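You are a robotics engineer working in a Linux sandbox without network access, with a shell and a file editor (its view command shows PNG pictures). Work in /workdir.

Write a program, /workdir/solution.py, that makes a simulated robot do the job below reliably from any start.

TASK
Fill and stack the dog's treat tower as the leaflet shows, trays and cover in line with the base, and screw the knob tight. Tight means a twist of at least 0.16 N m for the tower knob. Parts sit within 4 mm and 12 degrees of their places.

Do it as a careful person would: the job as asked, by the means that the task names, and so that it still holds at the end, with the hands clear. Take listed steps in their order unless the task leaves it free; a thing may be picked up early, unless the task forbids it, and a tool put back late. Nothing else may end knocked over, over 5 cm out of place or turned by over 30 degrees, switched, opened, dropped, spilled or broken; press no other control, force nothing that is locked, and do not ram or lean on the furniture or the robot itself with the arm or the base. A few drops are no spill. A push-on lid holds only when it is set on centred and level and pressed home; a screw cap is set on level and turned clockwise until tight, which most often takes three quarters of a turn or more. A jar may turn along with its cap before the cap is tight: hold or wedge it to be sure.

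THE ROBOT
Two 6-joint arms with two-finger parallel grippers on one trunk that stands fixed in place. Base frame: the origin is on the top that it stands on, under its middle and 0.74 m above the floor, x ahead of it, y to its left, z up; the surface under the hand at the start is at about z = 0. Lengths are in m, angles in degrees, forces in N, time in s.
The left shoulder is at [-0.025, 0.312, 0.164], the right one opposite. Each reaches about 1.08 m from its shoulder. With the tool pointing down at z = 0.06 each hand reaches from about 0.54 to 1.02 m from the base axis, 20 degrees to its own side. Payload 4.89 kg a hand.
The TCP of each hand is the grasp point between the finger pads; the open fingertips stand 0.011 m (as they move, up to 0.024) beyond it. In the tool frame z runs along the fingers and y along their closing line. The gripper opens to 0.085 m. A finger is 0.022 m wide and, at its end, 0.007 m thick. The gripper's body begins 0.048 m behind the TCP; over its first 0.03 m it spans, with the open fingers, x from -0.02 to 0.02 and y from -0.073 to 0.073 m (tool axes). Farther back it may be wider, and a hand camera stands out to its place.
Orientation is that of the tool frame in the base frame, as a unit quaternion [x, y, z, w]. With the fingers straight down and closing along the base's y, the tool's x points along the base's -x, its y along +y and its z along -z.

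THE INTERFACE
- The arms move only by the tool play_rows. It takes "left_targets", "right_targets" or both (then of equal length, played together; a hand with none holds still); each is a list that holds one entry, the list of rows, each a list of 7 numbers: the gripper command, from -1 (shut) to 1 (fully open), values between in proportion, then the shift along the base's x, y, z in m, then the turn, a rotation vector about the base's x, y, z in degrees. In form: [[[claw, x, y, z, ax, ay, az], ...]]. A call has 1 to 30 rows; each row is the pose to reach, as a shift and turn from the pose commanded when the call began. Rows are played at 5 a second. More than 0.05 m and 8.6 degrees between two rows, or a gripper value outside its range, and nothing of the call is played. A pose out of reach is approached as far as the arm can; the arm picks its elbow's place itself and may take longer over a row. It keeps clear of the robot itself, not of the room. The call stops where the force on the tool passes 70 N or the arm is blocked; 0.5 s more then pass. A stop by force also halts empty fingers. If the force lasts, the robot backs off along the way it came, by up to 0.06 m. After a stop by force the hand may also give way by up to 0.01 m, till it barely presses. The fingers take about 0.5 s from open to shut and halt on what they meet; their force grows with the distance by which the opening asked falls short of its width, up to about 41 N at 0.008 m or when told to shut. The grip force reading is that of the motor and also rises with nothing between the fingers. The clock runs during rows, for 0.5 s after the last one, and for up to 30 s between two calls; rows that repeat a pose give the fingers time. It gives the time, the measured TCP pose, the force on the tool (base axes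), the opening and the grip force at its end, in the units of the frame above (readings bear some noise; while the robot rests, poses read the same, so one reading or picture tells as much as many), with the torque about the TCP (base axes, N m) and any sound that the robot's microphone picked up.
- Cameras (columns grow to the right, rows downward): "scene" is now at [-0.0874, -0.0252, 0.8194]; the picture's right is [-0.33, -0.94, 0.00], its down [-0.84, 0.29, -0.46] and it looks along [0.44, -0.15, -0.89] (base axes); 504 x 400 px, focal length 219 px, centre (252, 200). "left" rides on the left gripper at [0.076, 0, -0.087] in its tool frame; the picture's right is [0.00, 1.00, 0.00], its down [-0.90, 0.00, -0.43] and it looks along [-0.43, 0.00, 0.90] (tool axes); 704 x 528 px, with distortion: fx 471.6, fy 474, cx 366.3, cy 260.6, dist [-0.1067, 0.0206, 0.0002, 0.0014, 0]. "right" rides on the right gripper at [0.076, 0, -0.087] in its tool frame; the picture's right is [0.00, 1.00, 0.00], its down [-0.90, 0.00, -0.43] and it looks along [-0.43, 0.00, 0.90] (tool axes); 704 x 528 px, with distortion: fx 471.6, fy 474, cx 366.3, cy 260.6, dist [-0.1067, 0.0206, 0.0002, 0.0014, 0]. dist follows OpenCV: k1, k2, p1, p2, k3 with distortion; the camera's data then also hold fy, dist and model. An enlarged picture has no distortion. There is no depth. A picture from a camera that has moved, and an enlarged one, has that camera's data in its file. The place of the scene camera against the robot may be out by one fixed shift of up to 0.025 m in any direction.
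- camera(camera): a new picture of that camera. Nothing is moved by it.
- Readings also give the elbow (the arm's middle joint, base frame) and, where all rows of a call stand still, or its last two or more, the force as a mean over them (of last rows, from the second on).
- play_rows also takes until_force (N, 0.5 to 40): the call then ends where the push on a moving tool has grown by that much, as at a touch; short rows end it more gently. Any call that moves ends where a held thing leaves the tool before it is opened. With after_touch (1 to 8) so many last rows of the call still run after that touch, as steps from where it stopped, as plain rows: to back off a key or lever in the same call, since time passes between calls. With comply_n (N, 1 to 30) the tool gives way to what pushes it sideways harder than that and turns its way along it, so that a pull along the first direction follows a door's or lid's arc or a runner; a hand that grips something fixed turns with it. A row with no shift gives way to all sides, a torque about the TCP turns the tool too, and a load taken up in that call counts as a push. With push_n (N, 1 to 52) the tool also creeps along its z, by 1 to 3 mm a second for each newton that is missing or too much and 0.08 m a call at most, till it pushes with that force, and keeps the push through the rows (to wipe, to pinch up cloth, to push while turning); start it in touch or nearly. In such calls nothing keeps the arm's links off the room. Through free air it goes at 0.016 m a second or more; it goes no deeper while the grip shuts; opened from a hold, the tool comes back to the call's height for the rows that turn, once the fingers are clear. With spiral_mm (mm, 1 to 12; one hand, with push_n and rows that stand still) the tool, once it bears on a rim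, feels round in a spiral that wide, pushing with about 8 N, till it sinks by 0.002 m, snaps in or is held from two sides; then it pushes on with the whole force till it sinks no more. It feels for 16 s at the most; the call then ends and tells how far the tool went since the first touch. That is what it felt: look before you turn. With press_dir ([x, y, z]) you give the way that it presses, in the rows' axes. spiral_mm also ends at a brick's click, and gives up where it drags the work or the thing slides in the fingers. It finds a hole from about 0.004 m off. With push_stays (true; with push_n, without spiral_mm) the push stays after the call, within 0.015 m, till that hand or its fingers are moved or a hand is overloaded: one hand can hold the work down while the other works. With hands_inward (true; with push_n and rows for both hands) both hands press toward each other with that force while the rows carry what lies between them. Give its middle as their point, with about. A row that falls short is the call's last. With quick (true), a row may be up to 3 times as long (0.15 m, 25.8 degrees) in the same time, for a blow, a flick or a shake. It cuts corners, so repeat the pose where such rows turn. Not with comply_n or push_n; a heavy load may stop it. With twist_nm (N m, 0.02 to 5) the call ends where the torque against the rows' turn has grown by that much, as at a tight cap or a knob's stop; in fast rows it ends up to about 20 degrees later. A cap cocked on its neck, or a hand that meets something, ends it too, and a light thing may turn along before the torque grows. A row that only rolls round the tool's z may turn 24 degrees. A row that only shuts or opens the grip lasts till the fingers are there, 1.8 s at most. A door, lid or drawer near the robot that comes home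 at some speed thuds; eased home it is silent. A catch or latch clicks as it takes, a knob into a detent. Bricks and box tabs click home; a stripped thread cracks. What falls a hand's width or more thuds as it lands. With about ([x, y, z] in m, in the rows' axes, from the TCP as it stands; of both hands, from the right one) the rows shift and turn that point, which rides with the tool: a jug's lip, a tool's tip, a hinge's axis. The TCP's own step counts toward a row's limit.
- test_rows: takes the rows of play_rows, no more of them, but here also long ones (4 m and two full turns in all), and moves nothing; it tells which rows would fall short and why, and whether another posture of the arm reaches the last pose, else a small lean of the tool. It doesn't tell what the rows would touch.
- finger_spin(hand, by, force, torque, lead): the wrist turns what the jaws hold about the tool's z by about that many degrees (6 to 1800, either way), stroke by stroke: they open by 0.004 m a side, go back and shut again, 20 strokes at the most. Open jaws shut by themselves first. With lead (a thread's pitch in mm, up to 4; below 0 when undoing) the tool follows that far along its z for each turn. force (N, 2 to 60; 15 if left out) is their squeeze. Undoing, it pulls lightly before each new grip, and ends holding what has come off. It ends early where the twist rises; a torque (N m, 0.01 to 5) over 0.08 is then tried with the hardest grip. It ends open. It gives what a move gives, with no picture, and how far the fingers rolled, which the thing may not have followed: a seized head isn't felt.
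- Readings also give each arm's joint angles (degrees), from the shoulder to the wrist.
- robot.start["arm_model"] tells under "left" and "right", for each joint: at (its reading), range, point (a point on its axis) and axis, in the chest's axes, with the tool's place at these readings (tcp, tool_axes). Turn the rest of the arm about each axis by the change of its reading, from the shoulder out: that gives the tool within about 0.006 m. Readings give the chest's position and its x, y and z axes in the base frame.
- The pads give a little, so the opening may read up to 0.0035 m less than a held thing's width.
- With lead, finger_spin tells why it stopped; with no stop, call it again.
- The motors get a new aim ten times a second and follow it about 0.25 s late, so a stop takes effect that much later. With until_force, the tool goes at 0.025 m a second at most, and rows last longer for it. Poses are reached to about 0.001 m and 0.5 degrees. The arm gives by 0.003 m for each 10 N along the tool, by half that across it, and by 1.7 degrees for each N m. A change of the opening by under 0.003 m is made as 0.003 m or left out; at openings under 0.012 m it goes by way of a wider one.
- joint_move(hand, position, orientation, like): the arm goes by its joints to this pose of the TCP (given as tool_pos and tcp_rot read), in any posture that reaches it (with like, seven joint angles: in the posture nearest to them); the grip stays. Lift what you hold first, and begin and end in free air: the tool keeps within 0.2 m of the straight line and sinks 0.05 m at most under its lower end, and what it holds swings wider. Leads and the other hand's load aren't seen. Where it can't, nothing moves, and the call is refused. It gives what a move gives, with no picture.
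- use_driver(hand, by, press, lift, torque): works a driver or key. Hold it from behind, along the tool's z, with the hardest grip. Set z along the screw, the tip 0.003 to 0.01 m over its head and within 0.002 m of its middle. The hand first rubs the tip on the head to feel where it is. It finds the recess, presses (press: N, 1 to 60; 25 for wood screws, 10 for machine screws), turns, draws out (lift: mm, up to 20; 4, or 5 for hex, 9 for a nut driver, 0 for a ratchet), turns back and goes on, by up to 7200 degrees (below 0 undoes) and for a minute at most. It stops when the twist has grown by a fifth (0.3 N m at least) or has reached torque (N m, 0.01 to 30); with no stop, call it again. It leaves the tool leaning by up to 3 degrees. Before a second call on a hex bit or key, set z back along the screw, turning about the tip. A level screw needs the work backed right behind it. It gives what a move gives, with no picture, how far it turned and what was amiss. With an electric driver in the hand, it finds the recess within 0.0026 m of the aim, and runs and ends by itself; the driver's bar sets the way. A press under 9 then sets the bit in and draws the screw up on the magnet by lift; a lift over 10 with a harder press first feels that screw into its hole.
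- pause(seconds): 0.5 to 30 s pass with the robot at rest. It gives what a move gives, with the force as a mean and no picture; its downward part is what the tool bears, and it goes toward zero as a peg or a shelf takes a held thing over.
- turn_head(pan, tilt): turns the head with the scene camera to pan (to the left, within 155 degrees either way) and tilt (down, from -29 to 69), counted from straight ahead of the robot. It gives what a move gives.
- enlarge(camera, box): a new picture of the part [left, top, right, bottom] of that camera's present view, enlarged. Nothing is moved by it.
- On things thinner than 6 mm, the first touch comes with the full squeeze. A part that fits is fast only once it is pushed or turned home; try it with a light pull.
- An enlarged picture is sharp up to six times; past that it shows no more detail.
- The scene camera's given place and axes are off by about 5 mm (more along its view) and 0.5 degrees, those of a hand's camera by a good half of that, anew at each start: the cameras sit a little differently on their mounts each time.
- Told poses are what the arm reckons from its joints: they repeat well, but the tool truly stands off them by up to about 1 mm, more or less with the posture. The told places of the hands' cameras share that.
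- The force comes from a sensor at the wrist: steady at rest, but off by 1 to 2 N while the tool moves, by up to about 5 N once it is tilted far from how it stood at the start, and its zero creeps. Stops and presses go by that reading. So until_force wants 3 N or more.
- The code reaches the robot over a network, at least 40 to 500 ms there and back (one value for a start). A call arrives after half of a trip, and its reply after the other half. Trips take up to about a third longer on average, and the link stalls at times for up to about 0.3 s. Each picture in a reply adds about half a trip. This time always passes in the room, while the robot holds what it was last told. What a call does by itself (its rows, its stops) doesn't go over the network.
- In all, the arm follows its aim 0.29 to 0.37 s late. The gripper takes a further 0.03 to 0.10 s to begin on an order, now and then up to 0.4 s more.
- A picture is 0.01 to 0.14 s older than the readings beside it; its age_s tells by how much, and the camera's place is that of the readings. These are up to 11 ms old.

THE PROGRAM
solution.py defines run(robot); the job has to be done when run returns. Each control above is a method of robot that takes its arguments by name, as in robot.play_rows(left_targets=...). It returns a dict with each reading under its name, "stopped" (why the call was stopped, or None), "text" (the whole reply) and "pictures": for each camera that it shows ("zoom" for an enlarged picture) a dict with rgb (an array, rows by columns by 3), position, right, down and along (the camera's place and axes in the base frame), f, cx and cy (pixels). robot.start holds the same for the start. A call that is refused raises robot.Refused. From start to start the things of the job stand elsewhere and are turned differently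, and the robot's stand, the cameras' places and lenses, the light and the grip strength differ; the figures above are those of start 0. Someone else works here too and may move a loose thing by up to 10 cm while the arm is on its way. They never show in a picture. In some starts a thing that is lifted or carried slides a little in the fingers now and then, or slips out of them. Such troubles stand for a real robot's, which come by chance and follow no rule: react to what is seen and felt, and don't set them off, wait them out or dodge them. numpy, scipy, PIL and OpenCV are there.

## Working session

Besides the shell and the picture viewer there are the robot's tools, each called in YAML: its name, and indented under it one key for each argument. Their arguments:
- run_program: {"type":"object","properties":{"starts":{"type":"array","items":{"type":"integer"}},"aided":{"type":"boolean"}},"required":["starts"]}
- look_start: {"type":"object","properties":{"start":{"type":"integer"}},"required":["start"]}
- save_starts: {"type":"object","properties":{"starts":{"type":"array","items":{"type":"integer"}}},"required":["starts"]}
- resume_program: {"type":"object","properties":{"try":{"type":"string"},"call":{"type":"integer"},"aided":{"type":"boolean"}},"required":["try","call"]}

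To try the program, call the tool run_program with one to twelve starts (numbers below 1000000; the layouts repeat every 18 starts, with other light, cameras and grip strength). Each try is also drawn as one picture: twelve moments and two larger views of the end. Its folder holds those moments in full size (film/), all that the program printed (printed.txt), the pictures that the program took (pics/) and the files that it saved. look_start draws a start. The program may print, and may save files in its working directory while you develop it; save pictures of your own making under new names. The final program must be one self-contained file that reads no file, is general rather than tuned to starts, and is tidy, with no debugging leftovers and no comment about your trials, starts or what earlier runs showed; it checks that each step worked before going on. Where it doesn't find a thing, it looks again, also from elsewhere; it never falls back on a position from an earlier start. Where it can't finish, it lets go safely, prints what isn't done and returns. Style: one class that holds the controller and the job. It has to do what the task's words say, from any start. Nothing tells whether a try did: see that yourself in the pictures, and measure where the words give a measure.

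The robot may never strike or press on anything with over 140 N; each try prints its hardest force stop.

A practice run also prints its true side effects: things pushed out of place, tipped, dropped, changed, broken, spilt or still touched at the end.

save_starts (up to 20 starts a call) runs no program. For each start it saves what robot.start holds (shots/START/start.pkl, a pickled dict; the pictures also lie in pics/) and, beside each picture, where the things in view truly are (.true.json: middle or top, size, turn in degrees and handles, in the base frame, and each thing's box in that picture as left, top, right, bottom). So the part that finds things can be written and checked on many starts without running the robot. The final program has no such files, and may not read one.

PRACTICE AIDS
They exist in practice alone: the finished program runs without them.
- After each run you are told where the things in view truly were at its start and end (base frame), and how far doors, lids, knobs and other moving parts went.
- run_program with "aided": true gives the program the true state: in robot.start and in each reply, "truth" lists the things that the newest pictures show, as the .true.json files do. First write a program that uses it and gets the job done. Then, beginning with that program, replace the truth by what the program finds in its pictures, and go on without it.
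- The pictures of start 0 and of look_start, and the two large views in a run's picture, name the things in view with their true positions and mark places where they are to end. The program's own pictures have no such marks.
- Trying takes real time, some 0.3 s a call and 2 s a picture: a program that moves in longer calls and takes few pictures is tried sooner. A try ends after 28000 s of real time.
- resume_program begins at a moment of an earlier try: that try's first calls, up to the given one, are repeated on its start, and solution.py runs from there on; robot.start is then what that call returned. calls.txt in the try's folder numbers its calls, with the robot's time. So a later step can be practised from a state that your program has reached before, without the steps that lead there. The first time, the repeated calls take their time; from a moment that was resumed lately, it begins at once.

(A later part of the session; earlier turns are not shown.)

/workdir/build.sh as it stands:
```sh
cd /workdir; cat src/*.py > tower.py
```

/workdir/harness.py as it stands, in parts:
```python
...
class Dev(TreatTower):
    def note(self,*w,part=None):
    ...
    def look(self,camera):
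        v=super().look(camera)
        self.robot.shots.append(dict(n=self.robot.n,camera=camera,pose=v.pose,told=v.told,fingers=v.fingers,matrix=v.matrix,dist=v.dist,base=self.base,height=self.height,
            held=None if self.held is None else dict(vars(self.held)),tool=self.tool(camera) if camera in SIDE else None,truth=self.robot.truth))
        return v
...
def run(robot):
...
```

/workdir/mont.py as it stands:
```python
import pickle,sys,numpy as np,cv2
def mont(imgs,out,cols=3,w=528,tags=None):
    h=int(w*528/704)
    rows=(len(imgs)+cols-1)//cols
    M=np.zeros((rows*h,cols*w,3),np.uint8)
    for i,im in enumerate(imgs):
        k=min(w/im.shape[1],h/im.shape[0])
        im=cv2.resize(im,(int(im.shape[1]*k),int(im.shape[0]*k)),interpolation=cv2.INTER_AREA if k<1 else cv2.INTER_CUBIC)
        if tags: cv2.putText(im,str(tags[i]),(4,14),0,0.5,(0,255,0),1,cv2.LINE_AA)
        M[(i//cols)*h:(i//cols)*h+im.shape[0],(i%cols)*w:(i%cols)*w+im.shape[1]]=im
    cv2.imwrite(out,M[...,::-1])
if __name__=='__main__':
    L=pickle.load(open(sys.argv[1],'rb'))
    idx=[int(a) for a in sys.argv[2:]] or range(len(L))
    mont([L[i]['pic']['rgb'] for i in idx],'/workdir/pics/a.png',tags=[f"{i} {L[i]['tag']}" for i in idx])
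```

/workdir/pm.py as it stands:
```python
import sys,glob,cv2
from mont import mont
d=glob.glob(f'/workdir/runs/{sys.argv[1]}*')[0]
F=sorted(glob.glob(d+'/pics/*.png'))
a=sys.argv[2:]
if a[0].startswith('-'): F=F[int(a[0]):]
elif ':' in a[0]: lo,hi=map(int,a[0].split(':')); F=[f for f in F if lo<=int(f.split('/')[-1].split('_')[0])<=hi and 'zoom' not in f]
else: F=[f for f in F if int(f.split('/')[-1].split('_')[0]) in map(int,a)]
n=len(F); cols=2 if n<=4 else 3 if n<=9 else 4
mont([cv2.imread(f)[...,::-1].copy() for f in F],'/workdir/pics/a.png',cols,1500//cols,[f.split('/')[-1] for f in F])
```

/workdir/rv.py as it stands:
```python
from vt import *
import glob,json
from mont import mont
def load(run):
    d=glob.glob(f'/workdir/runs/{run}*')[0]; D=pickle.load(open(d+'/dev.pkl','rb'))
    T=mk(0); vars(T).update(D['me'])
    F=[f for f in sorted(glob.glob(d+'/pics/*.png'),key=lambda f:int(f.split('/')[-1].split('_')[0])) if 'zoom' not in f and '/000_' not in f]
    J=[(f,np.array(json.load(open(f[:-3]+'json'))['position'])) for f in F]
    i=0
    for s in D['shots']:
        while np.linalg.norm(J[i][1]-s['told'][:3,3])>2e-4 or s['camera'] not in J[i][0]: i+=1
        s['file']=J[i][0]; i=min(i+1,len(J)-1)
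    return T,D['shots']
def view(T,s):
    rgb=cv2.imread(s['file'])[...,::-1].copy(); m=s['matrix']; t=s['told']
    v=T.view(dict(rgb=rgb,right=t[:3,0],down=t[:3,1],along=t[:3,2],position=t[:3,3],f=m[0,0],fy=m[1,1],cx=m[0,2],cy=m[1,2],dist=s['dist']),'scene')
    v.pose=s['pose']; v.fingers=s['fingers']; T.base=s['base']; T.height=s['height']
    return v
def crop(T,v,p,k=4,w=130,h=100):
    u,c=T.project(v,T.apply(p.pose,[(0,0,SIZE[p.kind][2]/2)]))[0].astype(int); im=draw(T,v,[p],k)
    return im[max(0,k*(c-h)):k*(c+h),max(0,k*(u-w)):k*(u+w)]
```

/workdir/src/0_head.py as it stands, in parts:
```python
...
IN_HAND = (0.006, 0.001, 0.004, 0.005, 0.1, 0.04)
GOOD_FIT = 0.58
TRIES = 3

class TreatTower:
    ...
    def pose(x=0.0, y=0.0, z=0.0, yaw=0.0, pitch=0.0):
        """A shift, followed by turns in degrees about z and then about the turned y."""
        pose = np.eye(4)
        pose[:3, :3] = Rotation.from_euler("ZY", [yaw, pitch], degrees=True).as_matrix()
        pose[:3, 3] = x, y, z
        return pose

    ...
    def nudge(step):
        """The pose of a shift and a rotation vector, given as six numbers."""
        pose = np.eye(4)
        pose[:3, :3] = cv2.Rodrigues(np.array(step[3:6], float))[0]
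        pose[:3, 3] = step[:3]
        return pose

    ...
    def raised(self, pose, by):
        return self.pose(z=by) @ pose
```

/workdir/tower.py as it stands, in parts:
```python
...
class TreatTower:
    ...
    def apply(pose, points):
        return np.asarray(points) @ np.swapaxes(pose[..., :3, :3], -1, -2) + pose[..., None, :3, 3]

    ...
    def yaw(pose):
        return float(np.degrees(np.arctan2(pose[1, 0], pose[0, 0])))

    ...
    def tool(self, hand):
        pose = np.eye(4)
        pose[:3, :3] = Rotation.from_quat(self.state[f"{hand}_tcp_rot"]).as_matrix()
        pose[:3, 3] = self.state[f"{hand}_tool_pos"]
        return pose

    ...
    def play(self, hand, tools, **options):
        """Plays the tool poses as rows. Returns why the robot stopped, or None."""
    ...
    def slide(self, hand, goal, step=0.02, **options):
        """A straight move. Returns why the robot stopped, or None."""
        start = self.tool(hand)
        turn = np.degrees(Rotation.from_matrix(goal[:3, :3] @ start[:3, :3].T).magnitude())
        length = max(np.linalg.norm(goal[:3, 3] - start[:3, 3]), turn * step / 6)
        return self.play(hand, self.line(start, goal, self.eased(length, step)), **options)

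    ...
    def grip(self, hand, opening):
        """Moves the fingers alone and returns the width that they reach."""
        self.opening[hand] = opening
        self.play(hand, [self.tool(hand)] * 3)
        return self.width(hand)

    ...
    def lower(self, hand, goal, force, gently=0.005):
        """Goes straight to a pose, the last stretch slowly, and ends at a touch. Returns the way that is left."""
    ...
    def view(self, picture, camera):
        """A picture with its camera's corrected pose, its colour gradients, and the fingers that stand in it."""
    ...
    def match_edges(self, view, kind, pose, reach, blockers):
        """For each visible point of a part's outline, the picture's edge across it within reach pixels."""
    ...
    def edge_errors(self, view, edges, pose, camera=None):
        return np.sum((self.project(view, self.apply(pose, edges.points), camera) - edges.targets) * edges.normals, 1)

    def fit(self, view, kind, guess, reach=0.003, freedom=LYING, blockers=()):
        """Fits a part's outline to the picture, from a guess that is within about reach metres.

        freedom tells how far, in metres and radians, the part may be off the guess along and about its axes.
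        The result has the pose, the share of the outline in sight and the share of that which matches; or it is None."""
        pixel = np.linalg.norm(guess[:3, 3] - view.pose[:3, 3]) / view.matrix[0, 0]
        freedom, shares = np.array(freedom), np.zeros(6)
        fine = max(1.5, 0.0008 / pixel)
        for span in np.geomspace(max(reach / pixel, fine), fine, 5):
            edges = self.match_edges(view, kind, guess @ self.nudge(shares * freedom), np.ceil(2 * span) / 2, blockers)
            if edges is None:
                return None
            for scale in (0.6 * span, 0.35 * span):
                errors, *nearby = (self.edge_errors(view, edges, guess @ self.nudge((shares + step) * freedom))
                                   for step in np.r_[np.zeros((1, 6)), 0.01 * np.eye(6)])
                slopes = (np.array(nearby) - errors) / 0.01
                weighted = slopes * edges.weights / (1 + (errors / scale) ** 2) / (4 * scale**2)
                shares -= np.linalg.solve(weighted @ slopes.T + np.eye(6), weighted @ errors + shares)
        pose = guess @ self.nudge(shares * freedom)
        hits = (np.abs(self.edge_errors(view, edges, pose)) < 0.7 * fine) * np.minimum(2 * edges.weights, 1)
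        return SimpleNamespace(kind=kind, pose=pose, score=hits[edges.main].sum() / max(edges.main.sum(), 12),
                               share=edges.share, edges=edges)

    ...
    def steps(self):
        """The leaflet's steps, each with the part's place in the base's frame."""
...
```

View /workdir/runs/017_start7/film.png

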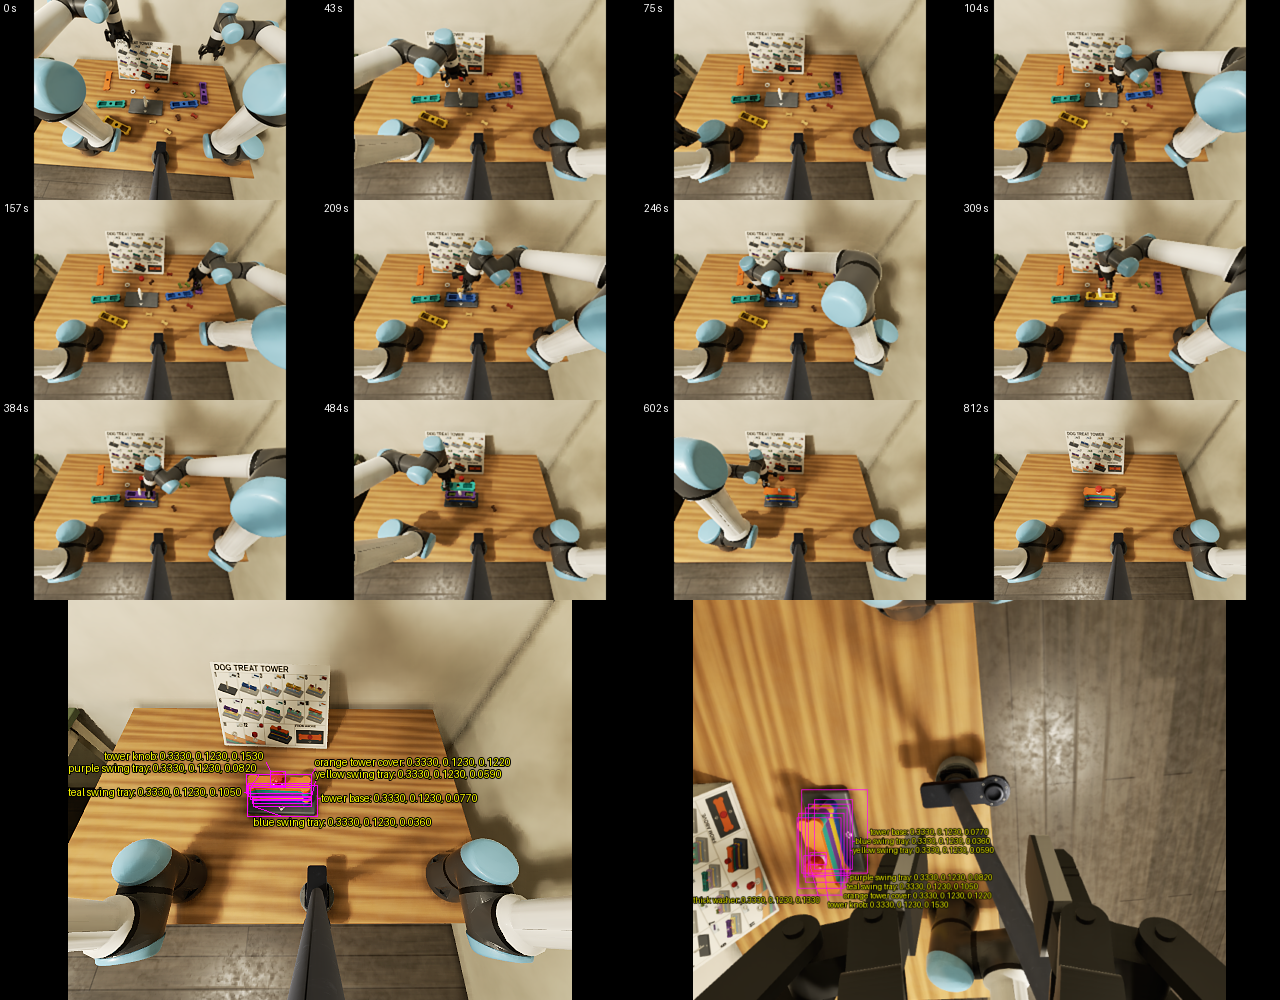

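```bash
cd /workdir && sed -n '/SNAP red knob/,$p' runs/017*/log.txt | grep -vE "^(right_|chest|head|left_joint|left_elbow)" | cut -c1-400; tail -12 runs/017*/calls.txt; ls runs/017*/ ; cat runs/017*/printed.txt | head; python - <<'E'
import pickle,glob
D=pickle.load(open(glob.glob('/workdir/runs/017*/dev.pkl')[0],'rb'))
for s in D['shots'][-3:]:
    print(s['n'],[ (t) for t in s['truth'] if 'knob' in t['name'] or 'washer' in t['name']])
E
```

```text
360 622s c77 SNAP red knob
360 622s c78 plan red knob ('left', 0.0, 0.0, 0.02, 0.016)
362 627s c78 seen [-0.5 -0.1  0. ] 0.07 | err [-1.2  0.3  0. ] -0.1
364 629s c78 seen [-0.3  0.2  0. ] -0.55 | err [-1.4  0.6  0. ] -0.6
365 632s c78 lower  [ 0.4 -0.4 -0.5] [0.0, 0.3, 0.5]
366 632s c78 seen [ 0.2 -0.   0. ] 0.87 | err [-1.1  0.4  0. ] 0.3
367 634s c78 grip 41.60 36.70
369 636s c78 hold 0.74 [-2.  -0.4  2.2] [0.1 0.8 0.3] | err [-2.4  0.6  1.4] -0.1
371 640s c78 base [-0.2  0.3  0. ] 0.60 | err [-0.5  0.8 -0.5] 1.1
373 643s c78 hold 0.72 [-2.3 -0.3  2.1] [0.  0.9 0.6] | err [-2.5  0.4  1.3] 0.5
374 644s c78 SNAP screw
375 647s c78 lower stopped in row 11  [-1.4 -0.1  9.1] [-3.8, 0.1, 1.9]
376 713s c78 spin time_s: 713.3
left_tool_pos: [0.3322, 0.1234, 0.175]
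left_tcp_rot: [1.0, -0.008, 0.006, 0.001]
left_contact_force: [-0.3, 0.3, 0.8]
left_mean force: [-0.02, 0.19, 0.37]
left_ft_torque: [-0.05, -0.04, -0.02]
left_width: 0.0617
left_gripper_force: 0.0
fingers rolled: 1080.0
strokes: 7
377 778s c78 spin time_s: 777.7
left_tool_pos: [0.3317, 0.1241, 0.1705]
left_tcp_rot: [1.0, -0.012, 0.005, 0.001]
left_contact_force: [0.4, -0.2, 1.1]
left_mean force: [0.16, 0.03, 1.06]
left_ft_torque: [0.02, 0.06, 0.0]
left_width: 0.0617
left_gripper_force: 0.1
fingers rolled: 900.0
strokes: 6
378 804s c78 spin time_s: 803.5
left_tool_pos: [0.3321, 0.1243, 0.17]
left_tcp_rot: [0.867, 0.498, 0.007, 0.006]
left_contact_force: [0.1, 0.0, 0.8]
left_mean force: [0.2, 0.18, 1.09]
left_ft_torque: [-0.02, 0.01, 0.01]
left_width: 0.062
left_gripper_force: 0.0
fingers rolled: 129.0
strokes: 3
stopped: the twist at the wrist rose to the torque asked for
371 640.4 s camera
372 642.7 s play_rows
373 642.8 s camera
374 644.1 s play_rows
375 646.8 s play_rows
376 713.3 s finger_spin
377 777.7 s finger_spin
378 803.5 s finger_spin
379 805.0 s play_rows
380 806.5 s play_rows
381 806.5 s camera
382 812.2 s play_rows
calls.txt
dev.pkl
film
film.png
log.txt
pics
printed.txt
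solution.py
371 [{'name': 'thick washer', 'centre': [0.334, 0.122, 0.133], 'size': [0.038, 0.038, 0.01], 'yaw': 173.0, 'tilt': 0, 'foot_top_z': [0.128, 0.138]}, {'name': 'tower knob', 'centre': [0.335, 0.223, 0.19], 'size': [0.042, 0.042, 0.028], 'yaw': -47.0, 'tilt': 1, 'foot_top_z': [0.176, 0.204]}]
373 [{'name': 'thick washer', 'centre': [0.334, 0.122, 0.133], 'size': [0.038, 0.038, 0.01], 'yaw': 173.0, 'tilt': 0, 'foot_top_z': [0.128, 0.138]}, {'name': 'tower knob', 'centre': [0.335, 0.122, 0.181], 'size': [0.042, 0.042, 0.028], 'yaw': -46.0, 'tilt': 1, 'foot_top_z': [0.167, 0.195]}]
381 [{'name': 'thick washer', 'centre': [0.333, 0.123, 0.133], 'size': [0.038, 0.038, 0.01], 'yaw': 173.0, 'tilt': 0, 'foot_top_z': [0.128, 0.138]}, {'name': 'tower knob', 'centre': [0.333, 0.123, 0.153], 'size': [0.042, 0.042, 0.028], 'yaw': -46.0, 'tilt': 0, 'foot_top_z': [0.139, 0.167]}]
```

```bash
cd /workdir && python pm.py 017 -6
```

```text
(no output)
```

View /workdir/pics/a.png

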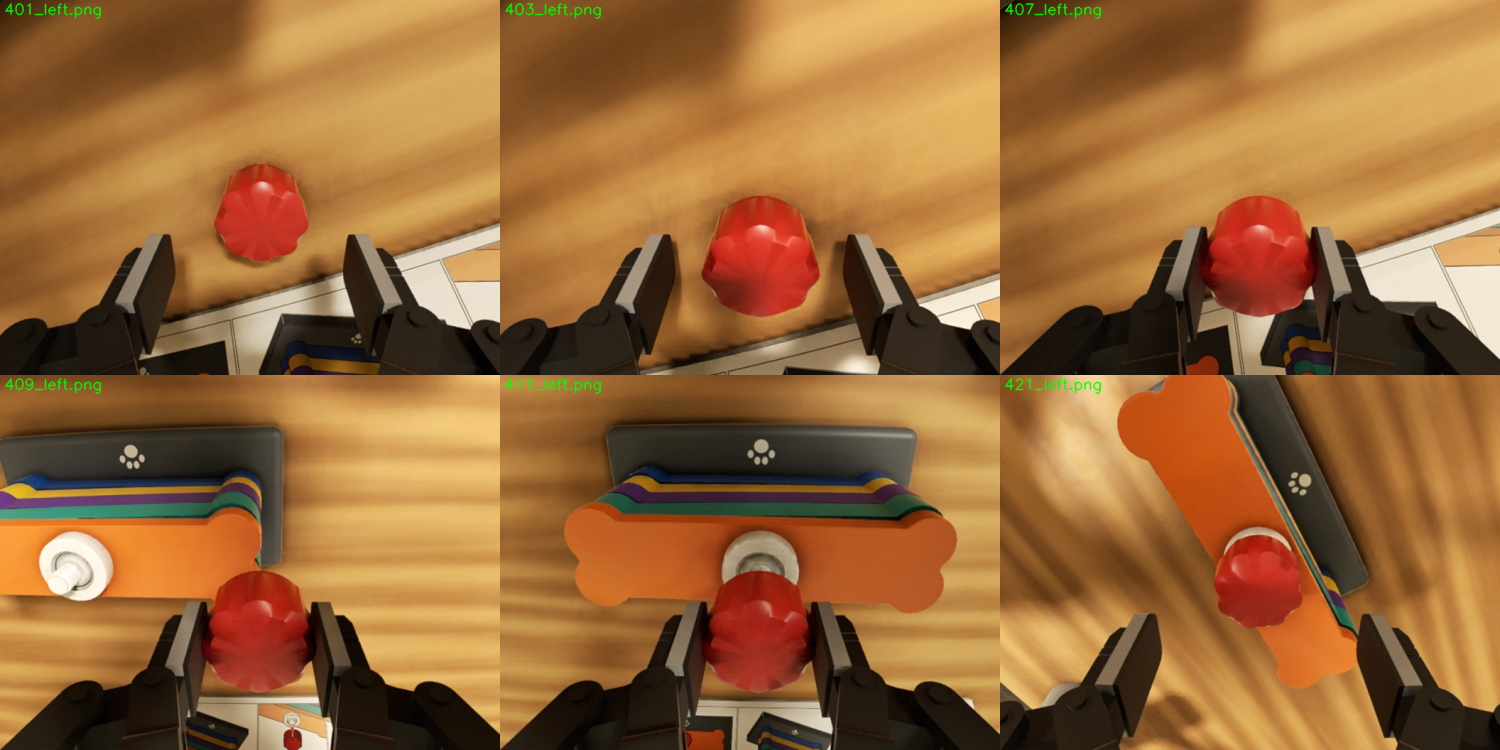

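```bash
cd /workdir
echo "017 374" > resume.txt
cat > exp1.py <<'E'
import sys; sys.path.insert(0,'/workdir')
import harness
from harness import *
def resumed(T):
    R=T.robot; h=T.hand
    def rep(tag):
        s=T.state
        T.note(tag,np.array(s[h+'_tool_pos'])*1e3,s[h+'_contact_force'],s[h+'_ft_torque'],s[h+'_width'],'|',s['stopped'],'|',[(k,s[k]) for k in s if k in('fingers rolled','strokes') or 'sound' in k])
    def tru():
        T.look(h); T.note('   ',[(t['name'][-6:],t['centre'],t['yaw'],t['tilt']) for t in R.truth if any(k in t['name'] for k in('knob','base','cover','washer'))])
    T.held.pose=T.held.taken
    place=T.base@T.steps()[-1].place
    T.slide(h,T.raised(place,0.025)@np.linalg.inv(T.held.pose))
    T.lower(h,T.raised(place,0.004)@np.linalg.inv(T.held.pose),4,0.014); rep('touch'); tru()
    T.note(list(T.state.keys()))
    for i in range(4):
        T.state=R.finger_spin(hand=h,by=1800,force=20,torque=0.12,lead=2); rep('spin'); tru()
        if T.state['stopped']: break
    for q in (0.16,0.2,0.25,0.3,0.4,0.5,0.7,1.0):
        T.state=R.finger_spin(hand=h,by=40,force=20,torque=q,lead=2); rep('q%.2f'%q); T.note(T.state['text'][-200:].replace('\n',' ; ')); tru()
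harness.Dev.resumed=resumed
E
cp exp1.py solution.py
```

```text
(no output)
```

resume_program:
  try: "017_start7"
  call: 374
  aided: true

```text
start 7: the program ran to its end; ended at 907 s after 25 calls; force stops 0; side effects: none; picture: runs/018_start7/film.png
truly, at the start (base frame, m): tower base middle [0.333, 0.122, 0.077], turned -92.0 degrees; blue swing tray middle [0.371, -0.152, 0.012], turned -82.0 degrees; beige bone treat middle [0.222, 0.065, 0.008], turned -90.0 degrees; beige bone treat middle [0.161, -0.039, 0.008], turned -121.0 degrees; yellow swing tray middle [0.183, 0.301, 0.012], turned 68.0 degrees; red bone treat middle [0.286, -0.222, 0.008], turned -121.0 degrees; red bone treat middle [0.572, -0.09, 0.008], turned 85.0 degrees; purple swing tray middle [0.486, -0.308, 0.012], turned -3.0 degrees; green bone treat middle [0.459, -0.166, 0.008], turned 21.0 degrees; green bone treat middle [0.468, -0.225, 0.008], turned -140.0 degrees; teal swing tray middle [0.339, 0.38, 0.012], turned -85.0 degrees; brown bone treat middle [0.266, -0.108, 0.008], turned 24.0 degrees; brown bone treat middle [0.492, 0.056, 0.008], turned -36.0 degrees; orange tower cover middle [0.566, 0.47, 0.006], turned -172.0 degrees; thick washer middle [0.465, 0.242, 0.005], turned -180.0 degrees; tower knob middle [0.522, 0.135, 0.014], turned -68.0 degrees
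truly, at the end (base frame, m): tower base middle [0.331, 0.124, 0.077], turned -97.0 degrees; blue swing tray middle [0.33, 0.124, 0.036], turned -97.0 degrees; yellow swing tray middle [0.331, 0.124, 0.059], turned 84.0 degrees; purple swing tray middle [0.33, 0.124, 0.082], turned 84.0 degrees; teal swing tray middle [0.331, 0.123, 0.105], turned -95.0 degrees; orange tower cover middle [0.331, 0.124, 0.122], turned -97.0 degrees; thick washer middle [0.331, 0.124, 0.133], turned 169.0 degrees; tower knob middle [0.331, 0.124, 0.153], turned 39.0 degrees; leaflet middle [0.678, 0.167, 0.133], turned -92.0 degrees
```

```bash
cd /workdir; cat runs/018*/log.txt | cut -c1-330
```

```text
376 651s c1 lower stopped in row 12  [ 0.1 -0.   7.2] [0.6, 0.3, 0.9]
376 651s c1 touch [332.6 122.8 178.5] [0.6, 0.3, 0.9] [-0.01, -0.07, 0.02] 0.04 | stopped in row 12 (left hand): the force on the tool changed by as much as was asked; the commanded pose now lies on the row's line, as far along as the tool got | []
377 651s c1     [('r base', [0.333, 0.122, 0.077], -92.0, 0), (' cover', [0.333, 0.122, 0.122], -93.0, 0), ('washer', [0.333, 0.122, 0.133], 173.0, 0), ('r knob', [0.333, 0.122, 0.164], 44.0, 0)]
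377 651s c1 ['stopped', 'text', 'time_s', 'left_tool_pos', 'left_tcp_rot', 'left_contact_force', 'left_ft_torque', 'left_width', 'left_gripper_force', 'left_joint angles', 'left_elbow', 'right_tool_pos', 'right_tcp_rot', 'right_contact_force', 'right_ft_torque', 'right_width', 'right_gripper_force', 'right_joint angles', 'right_
378 720s c1 spin [332.2 123.2 174.1] [0.2, 0.5, 1.0] [-0.09, 0.04, 0.0] 0.06 | None | [('fingers rolled', 1170.0), ('strokes', 7)]
379 720s c1     [('r base', [0.333, 0.122, 0.077], -92.0, 0), (' cover', [0.333, 0.122, 0.122], -93.0, 0), ('washer', [0.333, 0.122, 0.133], 173.0, 0), ('r knob', [0.333, 0.122, 0.158], -47.0, 0)]
380 783s c1 spin [332.  123.3 171.1] [0.3, 0.2, 0.8] [-0.03, 0.04, 0.0] 0.06 | None | [('fingers rolled', 900.0), ('strokes', 6)]
381 783s c1     [('r base', [0.333, 0.123, 0.077], -92.0, 0), (' cover', [0.333, 0.122, 0.122], -93.0, 0), ('washer', [0.333, 0.122, 0.133], 173.0, 0), ('r knob', [0.333, 0.123, 0.154], 133.0, 0)]
382 807s c1 spin [332.2 123.7 171.2] [0.2, 0.3, 1.2] [-0.05, 0.03, 0.0] 0.06 | the twist at the wrist rose to the torque asked for | [('fingers rolled', 61.0), ('strokes', 3)]
383 807s c1     [('r base', [0.333, 0.123, 0.077], -92.0, 0), (' cover', [0.333, 0.123, 0.122], -93.0, 0), ('washer', [0.333, 0.123, 0.133], 173.0, 0), ('r knob', [0.333, 0.123, 0.153], 57.0, 0)]
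384 819s c1 q0.16 [332.3 123.7 171.6] [-0.1, -0.1, 0.7] [0.0, -0.01, 0.0] 0.06 | the twist at the wrist rose to the torque asked for | [('fingers rolled', 0.0), ('strokes', 2)]
384 819s c1 , -0.0, 0.1638] ; chest axes: [[1.0, 0.0, 0.0], [0.0, 1.0, 0.0], [0.0, 0.0, 1.0]] ; head pan, tilt: [-0.1, 62.0] ; fingers rolled: 0.0 ; strokes: 2 ; stopped: the twist at the wrist rose to the torque asked for
385 819s c1     [('r base', [0.333, 0.123, 0.077], -92.0, 0), (' cover', [0.333, 0.123, 0.122], -93.0, 0), ('washer', [0.333, 0.123, 0.133], 173.0, 0), ('r knob', [0.333, 0.123, 0.153], 54.0, 0)]
386 831s c1 q0.20 [332.5 123.9 171.9] [0.3, 0.3, 1.1] [-0.05, 0.04, -0.01] 0.06 | the twist at the wrist rose to the torque asked for | [('fingers rolled', 0.0), ('strokes', 2)]
386 831s c1 , -0.0, 0.1638] ; chest axes: [[1.0, 0.0, 0.0], [0.0, 1.0, 0.0], [0.0, 0.0, 1.0]] ; head pan, tilt: [-0.1, 62.0] ; fingers rolled: 0.0 ; strokes: 2 ; stopped: the twist at the wrist rose to the torque asked for
387 831s c1     [('r base', [0.333, 0.123, 0.077], -92.0, 0), (' cover', [0.333, 0.123, 0.122], -93.0, 0), ('washer', [0.333, 0.123, 0.133], 173.0, 0), ('r knob', [0.333, 0.123, 0.153], 51.0, 0)]
388 843s c1 q0.25 [332.6 123.9 172.2] [0.1, -0.1, 0.8] [0.01, 0.02, 0.0] 0.06 | the twist at the wrist rose to the torque asked for | [('fingers rolled', 0.0), ('strokes', 2)]
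388 843s c1 , -0.0, 0.1638] ; chest axes: [[1.0, 0.0, 0.0], [0.0, 1.0, 0.0], [0.0, 0.0, 1.0]] ; head pan, tilt: [-0.1, 62.0] ; fingers rolled: 0.0 ; strokes: 2 ; stopped: the twist at the wrist rose to the torque asked for
389 843s c1     [('r base', [0.333, 0.123, 0.077], -92.0, 0), (' cover', [0.333, 0.123, 0.122], -93.0, 0), ('washer', [0.333, 0.123, 0.133], 173.0, 0), ('r knob', [0.333, 0.123, 0.153], 47.0, 0)]
390 856s c1 q0.30 [332.4 124.  172.7] [0.2, 0.2, 1.3] [-0.04, 0.01, 0.0] 0.06 | the twist at the wrist rose to the torque asked for | [('fingers rolled', 1.0), ('strokes', 2)]
390 856s c1 , -0.0, 0.1638] ; chest axes: [[1.0, 0.0, 0.0], [0.0, 1.0, 0.0], [0.0, 0.0, 1.0]] ; head pan, tilt: [-0.1, 62.0] ; fingers rolled: 1.0 ; strokes: 2 ; stopped: the twist at the wrist rose to the torque asked for
391 856s c1     [('r base', [0.333, 0.123, 0.077], -92.0, 0), (' cover', [0.333, 0.123, 0.122], -93.0, 0), ('washer', [0.334, 0.123, 0.133], 173.0, 0), ('r knob', [0.333, 0.123, 0.153], 46.0, 0)]
392 870s c1 q0.40 [332.7 124.2 173.2] [0.1, -0.3, 0.8] [0.04, 0.0, 0.0] 0.06 | the twist at the wrist rose to the torque asked for | [('fingers rolled', 18.0), ('strokes', 2)]
392 870s c1  -0.0, 0.1638] ; chest axes: [[1.0, 0.0, 0.0], [0.0, 1.0, 0.0], [0.0, 0.0, 1.0]] ; head pan, tilt: [-0.1, 62.0] ; fingers rolled: 18.0 ; strokes: 2 ; stopped: the twist at the wrist rose to the torque asked for
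393 870s c1     [('r base', [0.333, 0.123, 0.077], -92.0, 0), (' cover', [0.333, 0.123, 0.122], -92.0, 0), ('washer', [0.333, 0.123, 0.133], 173.0, 0), ('r knob', [0.333, 0.123, 0.153], 45.0, 0)]
394 882s c1 q0.50 [332.1 124.9 173.2] [-0.6, 0.1, 1.2] [-0.03, -0.08, -0.01] 0.06 | the twist at the wrist rose to the torque asked for | [('fingers rolled', 0.0), ('strokes', 2)]
394 882s c1 , -0.0, 0.1638] ; chest axes: [[1.0, 0.0, 0.0], [0.0, 1.0, 0.0], [0.0, 0.0, 1.0]] ; head pan, tilt: [-0.1, 62.0] ; fingers rolled: 0.0 ; strokes: 2 ; stopped: the twist at the wrist rose to the torque asked for
395 882s c1     [('r base', [0.332, 0.123, 0.077], -94.0, 0), (' cover', [0.332, 0.123, 0.122], -94.0, 0), ('washer', [0.333, 0.123, 0.133], 171.0, 0), ('r knob', [0.332, 0.123, 0.153], 43.0, 0)]
396 895s c1 q0.70 [331.6 125.4 173.6] [0.8, 0.2, 1.1] [-0.04, 0.11, -0.01] 0.06 | the twist at the wrist rose to the torque asked for | [('fingers rolled', 1.0), ('strokes', 2)]
396 895s c1 , -0.0, 0.1638] ; chest axes: [[1.0, 0.0, 0.0], [0.0, 1.0, 0.0], [0.0, 0.0, 1.0]] ; head pan, tilt: [-0.1, 62.0] ; fingers rolled: 1.0 ; strokes: 2 ; stopped: the twist at the wrist rose to the torque asked for
397 895s c1     [('r base', [0.332, 0.124, 0.077], -95.0, 0), (' cover', [0.332, 0.124, 0.122], -95.0, 0), ('washer', [0.332, 0.123, 0.133], 170.0, 0), ('r knob', [0.332, 0.124, 0.153], 41.0, 0)]
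398 907s c1 q1.00 [331.1 125.9 174. ] [0.1, -0.4, 1.3] [0.05, 0.01, 0.01] 0.06 | the twist at the wrist rose to the torque asked for | [('fingers rolled', 0.0), ('strokes', 2)]
398 907s c1 , -0.0, 0.1638] ; chest axes: [[1.0, 0.0, 0.0], [0.0, 1.0, 0.0], [0.0, 0.0, 1.0]] ; head pan, tilt: [-0.1, 62.0] ; fingers rolled: 0.0 ; strokes: 2 ; stopped: the twist at the wrist rose to the torque asked for
399 907s c1     [('r base', [0.331, 0.124, 0.077], -97.0, 0), (' cover', [0.331, 0.124, 0.122], -97.0, 0), ('washer', [0.331, 0.124, 0.133], 169.0, 0), ('r knob', [0.331, 0.124, 0.153], 39.0, 0)]
```

```bash
cd /workdir && python - <<'E'
s=open('exp1.py').read()
s=s[:s.index("    T.note(list(T.state.keys()))")]+'''    for i in range(4):
        T.state=R.finger_spin(hand=h,by=1800,force=20,torque=0.07,lead=2); rep('spin'); tru()
        if T.state['stopped']: break
    T.grip(h,0.0); rep('grip'); tru()
    P=T.tool(h)
    for a in list(range(3,49,3)):
        Q=P@T.pose(yaw=a)
        T.play(h,[Q]*3); s=T.state
        T.note('a',a,'%.1f'%T.yaw(np.linalg.inv(P)@T.tool(h)),str(s[h+'_ft_torque']),s[h+'_contact_force'],s['stopped'],[k for k in s if 'sound' in k])
        if a%6==0: tru()
    T.grip(h,0.06); rep('open'); tru()
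harness.Dev.resumed=resumed
'''
open('exp1.py','w').write(s)
E
cp exp1.py solution.py
```

```text
(no output)
```

resume_program:
  try: "017_start7"
  call: 374
  aided: true

```text
start 7: the program ran to its end; ended at 840 s after 37 calls; force stops 0; side effects: none; picture: runs/019_start7/film.png
truly, at the start (base frame, m): tower base middle [0.333, 0.122, 0.077], turned -92.0 degrees; blue swing tray middle [0.371, -0.152, 0.012], turned -82.0 degrees; beige bone treat middle [0.222, 0.065, 0.008], turned -90.0 degrees; beige bone treat middle [0.161, -0.039, 0.008], turned -121.0 degrees; yellow swing tray middle [0.183, 0.301, 0.012], turned 68.0 degrees; red bone treat middle [0.286, -0.222, 0.008], turned -121.0 degrees; red bone treat middle [0.572, -0.09, 0.008], turned 85.0 degrees; purple swing tray middle [0.486, -0.308, 0.012], turned -3.0 degrees; green bone treat middle [0.459, -0.166, 0.008], turned 21.0 degrees; green bone treat middle [0.468, -0.225, 0.008], turned -140.0 degrees; teal swing tray middle [0.339, 0.38, 0.012], turned -85.0 degrees; brown bone treat middle [0.266, -0.108, 0.008], turned 24.0 degrees; brown bone treat middle [0.492, 0.056, 0.008], turned -36.0 degrees; orange tower cover middle [0.566, 0.47, 0.006], turned -172.0 degrees; thick washer middle [0.465, 0.242, 0.005], turned -180.0 degrees; tower knob middle [0.522, 0.135, 0.014], turned -68.0 degrees
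truly, at the end (base frame, m): tower base middle [0.333, 0.123, 0.077], turned -92.0 degrees; blue swing tray middle [0.332, 0.122, 0.036], turned -93.0 degrees; yellow swing tray middle [0.334, 0.123, 0.059], turned 88.0 degrees; purple swing tray middle [0.332, 0.123, 0.082], turned 88.0 degrees; teal swing tray middle [0.333, 0.122, 0.105], turned -92.0 degrees; orange tower cover middle [0.333, 0.123, 0.122], turned -93.0 degrees; thick washer middle [0.333, 0.123, 0.133], turned 172.0 degrees; tower knob middle [0.333, 0.123, 0.153], turned 44.0 degrees; leaflet middle [0.678, 0.167, 0.133], turned -92.0 degrees
```

```bash
cd /workdir; cat runs/019*/log.txt | cut -c1-230 | sed -E "s/\[0\.33[0-9], 0\.12[0-9], /[/g"
```

```text
376 651s c0 lower stopped in row 12  [ 0.1 -0.   7.2] [0.6, 0.3, 0.9]
376 651s c0 touch [332.6 122.8 178.5] [0.6, 0.3, 0.9] [-0.01, -0.07, 0.02] 0.04 | stopped in row 12 (left hand): the force on the tool changed by as much as was asked; the commanded pose now lies on the row's line, as far along as
377 651s c1     [('r base', [0.077], -92.0, 0), (' cover', [0.122], -93.0, 0), ('washer', [0.133], 173.0, 0), ('r knob', [0.164], 44.0, 0)]
378 722s c1 spin [332.5 123.3 173.2] [-0.4, 0.0, 1.0] [-0.01, -0.05, 0.02] 0.06 | None | [('fingers rolled', 1170.0), ('strokes', 7)]
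379 722s c1     [('r base', [0.077], -92.0, 0), (' cover', [0.122], -93.0, 0), ('washer', [0.133], 173.0, 0), ('r knob', [0.158], -46.0, 0)]
380 790s c1 spin [331.8 123.4 170.5] [-0.2, 0.0, 0.9] [0.0, -0.03, 0.0] 0.06 | None | [('fingers rolled', 900.0), ('strokes', 6)]
381 790s c1     [('r base', [0.077], -92.0, 0), (' cover', [0.122], -93.0, 0), ('washer', [0.133], 173.0, 0), ('r knob', [0.154], 134.0, 0)]
382 814s c1 spin [332.  123.4 170.6] [-0.3, 0.1, 0.9] [-0.04, -0.04, 0.0] 0.06 | the twist at the wrist rose to the torque asked for | [('fingers rolled', 62.0), ('strokes', 3)]
383 814s c1     [('r base', [0.077], -92.0, 0), (' cover', [0.122], -93.0, 0), ('washer', [0.133], 173.0, 0), ('r knob', [0.153], 61.0, 0)]
384 816s c1 grip [332.1 123.4 170.8] [-0.1, 0.2, 1.1] [-0.03, -0.02, 0.0] 0.04 | None | []
385 816s c1     [('r base', [0.077], -92.0, 0), (' cover', [0.122], -93.0, 0), ('washer', [0.133], 173.0, 0), ('r knob', [0.153], 61.0, 0)]
386 817s c1 a 3 2.9 [0.01, -0.01, 0.2] [-0.3, -0.4, 0.7] None []
387 818s c1 a 6 5.8 [-0.02, 0.0, 0.2] [-0.1, -0.1, 0.6] None []
388 818s c1     [('r base', [0.077], -92.0, 0), (' cover', [0.122], -93.0, 0), ('washer', [0.133], 173.0, 0), ('r knob', [0.153], 55.0, 0)]
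389 820s c1 a 9 9.1 [-0.03, -0.01, 0.26] [-0.3, 0.0, 1.1] None []
390 821s c1 a 12 11.9 [-0.03, 0.04, 0.18] [0.3, -0.1, 0.8] None []
391 821s c1     [('r base', [0.077], -92.0, 0), (' cover', [0.122], -93.0, 0), ('washer', [0.133], 173.0, 0), ('r knob', [0.153], 50.0, 0)]
392 822s c1 a 15 15.1 [0.04, -0.04, 0.29] [-0.3, -0.5, 1.4] None []
393 824s c1 a 18 17.7 [-0.02, -0.06, 0.29] [-0.6, -0.2, 1.0] None []
394 824s c1     [('r base', [0.077], -92.0, 0), (' cover', [0.122], -93.0, 0), ('washer', [0.133], 173.0, 0), ('r knob', [0.153], 44.0, 0)]
395 825s c1 a 21 20.7 [-0.04, 0.0, 0.59] [-0.2, 0.2, 0.9] None []
396 826s c1 a 24 24.1 [-0.02, 0.01, 0.44] [-0.1, 0.1, 0.9] None []
397 826s c1     [('r base', [0.077], -92.0, 0), (' cover', [0.122], -93.0, 0), ('washer', [0.133], 173.0, 0), ('r knob', [0.153], 44.0, 0)]
398 828s c1 a 27 27.2 [-0.04, 0.12, 0.35] [0.1, -0.2, 1.2] None []
399 829s c1 a 30 30.0 [0.01, 0.03, 0.3] [0.2, 0.1, 1.0] None []
400 829s c1     [('r base', [0.077], -92.0, 0), (' cover', [0.122], -93.0, 0), ('washer', [0.133], 173.0, 0), ('r knob', [0.153], 44.0, 0)]
401 830s c1 a 33 33.5 [-0.02, 0.11, 0.17] [-0.8, 0.1, 1.7] None []
402 832s c1 a 36 36.0 [-0.04, 0.0, 0.1] [0.7, -1.2, 1.3] None []
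403 832s c1     [('r base', [0.077], -92.0, 0), (' cover', [0.122], -93.0, 0), ('washer', [0.133], 173.0, 0), ('r knob', [0.153], 44.0, 0)]
404 834s c1 a 39 39.2 [-0.02, 0.06, -0.01] [0.7, 0.1, 1.1] None []
405 835s c1 a 42 41.2 [-0.05, 0.03, 0.35] [0.2, 0.3, 1.0] None []
406 835s c1     [('r base', [0.077], -92.0, 0), (' cover', [0.122], -93.0, 0), ('washer', [0.133], 173.0, 0), ('r knob', [0.153], 44.0, 0)]
407 836s c1 a 45 43.6 [-0.01, 0.1, 1.11] [-2.6, -0.5, 1.4] None []
408 838s c1 a 48 48.6 [0.05, 0.13, 1.0] [-4.3, -0.4, 1.3] None []
409 838s c1     [('r base', [0.077], -92.0, 0), (' cover', [0.122], -93.0, 0), ('washer', [0.133], 172.0, 0), ('r knob', [0.153], 43.0, 0)]
410 840s c1 open [332.  122.7 170.6] [0.1, -0.2, 0.6] [0.03, 0.02, -0.01] 0.06 | None | []
411 840s c1     [('r base', [0.077], -92.0, 0), (' cover', [0.122], -93.0, 0), ('washer', [0.133], 172.0, 0), ('r knob', [0.153], 44.0, 0)]
```

```bash
cd /workdir
python - <<'E'
import pickle,glob,sys,numpy as np
sys.path.insert(0,'/workdir')
from tower import *
np.set_printoptions(precision=1,suppress=True,linewidth=200)
D=pickle.load(open(glob.glob('/workdir/runs/017*/dev.pkl')[0],'rb'))
S=D['shots']; T=TreatTower
for i,s in enumerate(S[:-1]):
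    if s['held'] and s['held']['kind']=='treat' and S[i+1]['held'] is None:
        tool=s['tool']; h=s['held']; P=tool@h['taken']; c=T.apply(P,[(0,0,.008)])[0]
        t=min([t for t in s['truth'] if 'treat' in t['name']],key=lambda t:np.linalg.norm(c-t['centre']))
        u=min([t for t in S[i+1]['truth'] if 'treat' in t['name']],key=lambda t:np.linalg.norm(c-t['centre']))
        tr=max([t for t in S[i+1]['truth'] if 'tray' in t['name']],key=lambda t:t['centre'][2])
        pk=min([np.array(tr['centre'])+k*.058*np.array([np.cos(np.radians(tr['yaw'])),np.sin(np.radians(tr['yaw'])),0]) for k in(1,-1)],key=lambda p:np.linalg.norm(p-u['centre']))
        R=P[:3,:3]
        print(s['n'],'grip at %.0f'%(np.linalg.inv(h['taken'])[0,3]*1e3),'true-taken',(t['centre']-c)@R*1e3,'meas-taken',(np.linalg.inv(h['taken'])@h['pose'])[:3,3]*1e3,'tilt',t['tilt'],'landed-held',(np.array(u['centre'])-t['centre'])@R*1e3,'landed-pocket',((u['centre']-pk)@R*1e3)[:2])
E
sed -n '/SNAP green treat/,/SNAP teal/p' runs/017*/log.txt | cut -c1-140 | head -16
```

```text
112 grip at 21 true-taken [-0.6 -0.3  0.6] meas-taken [-0.5  0.8 -0. ] tilt 2 landed-held [  3.2   1.1 -31.9] landed-pocket [2.  1.1]
133 grip at -17 true-taken [ 0.6 -0.2 -0.8] meas-taken [ 2.5  0.4 -1.9] tilt 0 landed-held [ -2.  -0. -32.] landed-pocket [-4. -0.]
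173 grip at -14 true-taken [ 1.   0.5 -0.6] meas-taken [ 3.5 -0.4 -2.7] tilt 2 landed-held [  0.  -1. -33.] landed-pocket [-3.  -1.1]
194 grip at -11 true-taken [ 0.7 -0.1 -0.3] meas-taken [ 4.7 -0.2 -5.5] tilt 5 landed-held [  4.2  -0.9 -35.8] landed-pocket [-1.9 -1. ]
235 grip at -14 true-taken [-0.8  0.4 -0.6] meas-taken [ 4.2 -0.5 -4.5] tilt 3 landed-held [  3.1  -1.1 -34.9] landed-pocket [-3.  -0.1]
256 grip at -14 true-taken [-0.   1.1  0.3] meas-taken [ 5.   0.4 -4.8] tilt 4 landed-held [  3.1   0.8 -36.9] landed-pocket [-3.  -0.1]
297 grip at -14 true-taken [-0.7  0.2 -0.4] meas-taken [ 2.9  0.3 -2.2] tilt 2 landed-held [  0.4  -0.7 -33. ] landed-pocket [-4.  -0.1]
318 grip at 14 true-taken [0.5 0.8 0.2] meas-taken [ 2.3 -0.2 -2.1] tilt 3 landed-held [  3.5   0.9 -33.9] landed-pocket [-0.  1.]
219 389s c66 SNAP green treat
219 389s c67 plan green treat ('right', -0.014, 0.0, 0.015, 0.016)
221 394s c67 seen [-0.3 -2.7  0. ] 0.19 | err [ 0.8 -0.2  0. ] -0.1
223 396s c67 seen [ 0.2 -0.1  0. ] 0.01 | err [ 1.1 -0.1  0. ] -0.1
224 398s c67 lower  [0.2 0.5 0.1] [0.2, -0.5, 0.6]
225 398s c67 seen [-0.5 -0.   0. ] -0.01 | err [ 0.7 -0.4  0. ] -0.1
226 400s c67 grip 22.80 32.10
228 402s c67 hold 0.72 [ 2.2 -0.2 -2.8] [-0.  -1.8  0.3] | err [ 2.2  1.1 -2. ] 0.0
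230 407s c67 base [-0.1 -0.3  0. ] -0.08 | err [ 1.5 -0.1 -0.5] 0.5
232 409s c67 hold 0.78 [ 4.2 -0.5 -4.5] [-0.  -3.3  0.9] | err [ 1.1  4.2 -4.1] -0.1
235 412s c67 hold 0.78 [ 2.  -0.4 -2.6] [-0.  -1.8  0.4] | err [ 0.9  2.4 -2.2] -0.0
235 412s c67 tray 0.69 [0.3 0.5 0. ] | err [ 1.   0.2 -0.5] -0.6
237 416s c67 lower  [ 0.2  0.  -0.8] [-0.6, -1.1, -0.4]
240 420s c68 placed [-3.   0.2  0. ] -1.61 | err [ 0.7 -0.1  0. ] -0.2
240 420s c68 SNAP green treat
240 420s c68 plan green treat ('right', -0.014, 0.0, 0.02, 0.016)
```

```bash
cd /workdir && python - <<'E'
p='src/3_see.py'; s=open(p).read()
s=s.replace('''        freedom, shares = np.array(freedom), np.zeros(6)
''','''        freedom, shares = np.array(freedom), np.zeros(7)
''')
old=s[s.index("        for span in np.geomspace("):s.index("        return SimpleNamespace(kind=kind, pose=pose, score")]
new='''
        def misfit(edges, shares):
            return self.edge_errors(view, edges, guess @ self.nudge(shares[:6] * freedom)) + shares[6] * SWELL / pixel

        for span in np.geomspace(max(reach / pixel, fine), fine, 5):
            edges = self.match_edges(view, kind, guess @ self.nudge(shares[:6] * freedom), np.ceil(2 * span) / 2, blockers)
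            if edges is None:
                return None
            for scale in (0.6 * span, 0.35 * span):
                errors, *nearby = (misfit(edges, shares + step) for step in np.r_[np.zeros((1, 7)), 0.01 * np.eye(7)])
                slopes = (np.array(nearby) - errors) / 0.01
                weighted = slopes * edges.weights / (1 + (errors / scale) ** 2) / (4 * scale**2)
                shares -= np.linalg.solve(weighted @ slopes.T + np.eye(7), weighted @ errors + shares)
        pose = guess @ self.nudge(shares[:6] * freedom)
        hits = (np.abs(misfit(edges, shares)) < 0.7 * fine) * np.minimum(2 * edges.weights, 1)
'''
s=s.replace(old,new)
open(p,'w').write(s)
p='src/0_head.py'; s=open(p).read()
s=s.replace("GOOD_FIT = 0.58\n","SWELL = 0.0004  # By how much an outline may look wider or narrower than it is.\nGOOD_FIT = 0.58\n")
open(p,'w').write(s)
E
sh build.sh
cat > h1.py <<'E'
from rv import *
import tower
T,S=load('017')
V=[(view(T,s),s) for s in S if s['held']]
for sw,fr in ((1e-6,IN_HAND),(0.0004,IN_HAND),(0.0004,(0.002,0.001,0.004,0.005,0.1,0.04)),(0.0004,(0.001,0.001,0.003,0.005,0.05,0.04)),(0.001,(0.001,0.001,0.003,0.005,0.05,0.04))):
    tower.SWELL=sw; E={}
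    for v,s in V:
        h=s['held']; P=s['tool']@h['taken']
        f=T.fit(v,h['kind'],P,0.003,fr); d=np.linalg.inv(P)@f.pose
        E.setdefault(h['kind'],[]).append([*d[:3,3]*1e3,*Rotation.from_matrix(d[:3,:3]).as_rotvec(degrees=True)[1:],f.score*10])
    print(sw,fr)
    for k,e in E.items(): print('  ',k,len(e),np.mean(e,0).round(1),np.std(e,0).round(1))
E
python h1.py
```

```text
1e-06 (0.006, 0.001, 0.004, 0.005, 0.1, 0.04)
   tray 12 [-0.3 -0.3 -0.5  0.1  0.1  8.5] [0.8 0.2 0.5 0.2 0.1 0.3]
   treat 32 [ 2.4 -0.  -2.2 -1.8  0.   7.8] [1.2 0.5 1.  1.  0.8 0.6]
   cover 3 [ 0.8 -0.1 -0.3 -1.   0.   8.2] [0.  0.5 0.4 0.5 0.1 0.2]
   washer 3 [-0.1  0.3 -0.4  0.   0.   8. ] [0.2 0.2 0.2 0.2 0.  0.5]
   knob 3 [-2.  -0.5  1.9  0.6  0.4  7.6] [0.3 0.2 0.3 0.3 0.2 0.5]
0.0004 (0.006, 0.001, 0.004, 0.005, 0.1, 0.04)
   tray 12 [-0.8 -0.3 -0.3  0.2  0.1  8.5] [0.7 0.2 0.5 0.2 0.1 0.3]
   treat 32 [ 1.1 -0.  -0.7 -1.4  0.1  7.9] [0.8 0.5 0.6 0.8 0.8 0.6]
   cover 3 [ 0.2 -0.1  0.2 -0.8 -0.   8.3] [0.4 0.5 0.4 0.3 0.1 0.3]
   washer 3 [-0.5  0.3  0.1 -0.3  0.   8. ] [0.2 0.1 0.1 0.1 0.  0.6]
   knob 3 [-1.3 -0.5  1.2  0.5  0.3  7.4] [0.5 0.2 0.2 0.4 0.1 0.7]
0.0004 (0.002, 0.001, 0.004, 0.005, 0.1, 0.04)
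   tray 12 [-0.7 -0.3 -0.3  0.2  0.1  8.5] [0.7 0.2 0.5 0.2 0.1 0.3]
   treat 32 [ 0.6 -0.  -0.2 -1.2  0.1  7.9] [0.5 0.5 0.4 0.9 0.8 0.6]
   cover 3 [ 0.2 -0.1  0.2 -0.8 -0.   8.2] [0.4 0.5 0.4 0.3 0.2 0.2]
   washer 3 [-0.3  0.3 -0.1 -0.3  0.   7.9] [0.1 0.1 0.1 0.2 0.  0.6]
   knob 3 [-0.6 -0.5  0.7 -0.   0.3  7.7] [0.1 0.2 0.1 0.1 0.  0.3]
0.0004 (0.001, 0.001, 0.003, 0.005, 0.05, 0.04)
   tray 12 [-0.5 -0.3 -0.4  0.1  0.1  8.5] [0.5 0.2 0.4 0.2 0.1 0.3]
   treat 32 [ 0.2 -0.   0.2 -0.9  0.1  7.9] [0.3 0.5 0.4 0.7 0.9 0.6]
   cover 3 [ 0.2 -0.1  0.2 -0.7 -0.   8.2] [0.3 0.5 0.3 0.3 0.2 0.2]
   washer 3 [-0.2  0.3 -0.3 -0.2  0.   7.9] [0.  0.1 0.1 0.2 0.  0.6]
   knob 3 [-0.3 -0.5  0.3 -0.1  0.4  7.7] [0.1 0.2 0.2 0.  0.1 0.4]
0.001 (0.001, 0.001, 0.003, 0.005, 0.05, 0.04)
   tray 12 [-0.6 -0.3 -0.3  0.1  0.1  8.5] [0.5 0.2 0.4 0.2 0.1 0.3]
   treat 32 [ 0.1 -0.   0.4 -0.9  0.1  7.9] [0.3 0.5 0.4 0.7 0.9 0.5]
   cover 3 [ 0.1 -0.1  0.2 -0.7 -0.   8.2] [0.3 0.5 0.3 0.3 0.1 0.2]
   washer 3 [-0.2  0.3 -0.2 -0.3 -0.   8. ] [0.  0.1 0.1 0.2 0.  0.6]
   knob 3 [-0.1 -0.6 -0.2  0.3  0.2  7.6] [0.1 0.2 0.2 0.  0.1 0.5]
```

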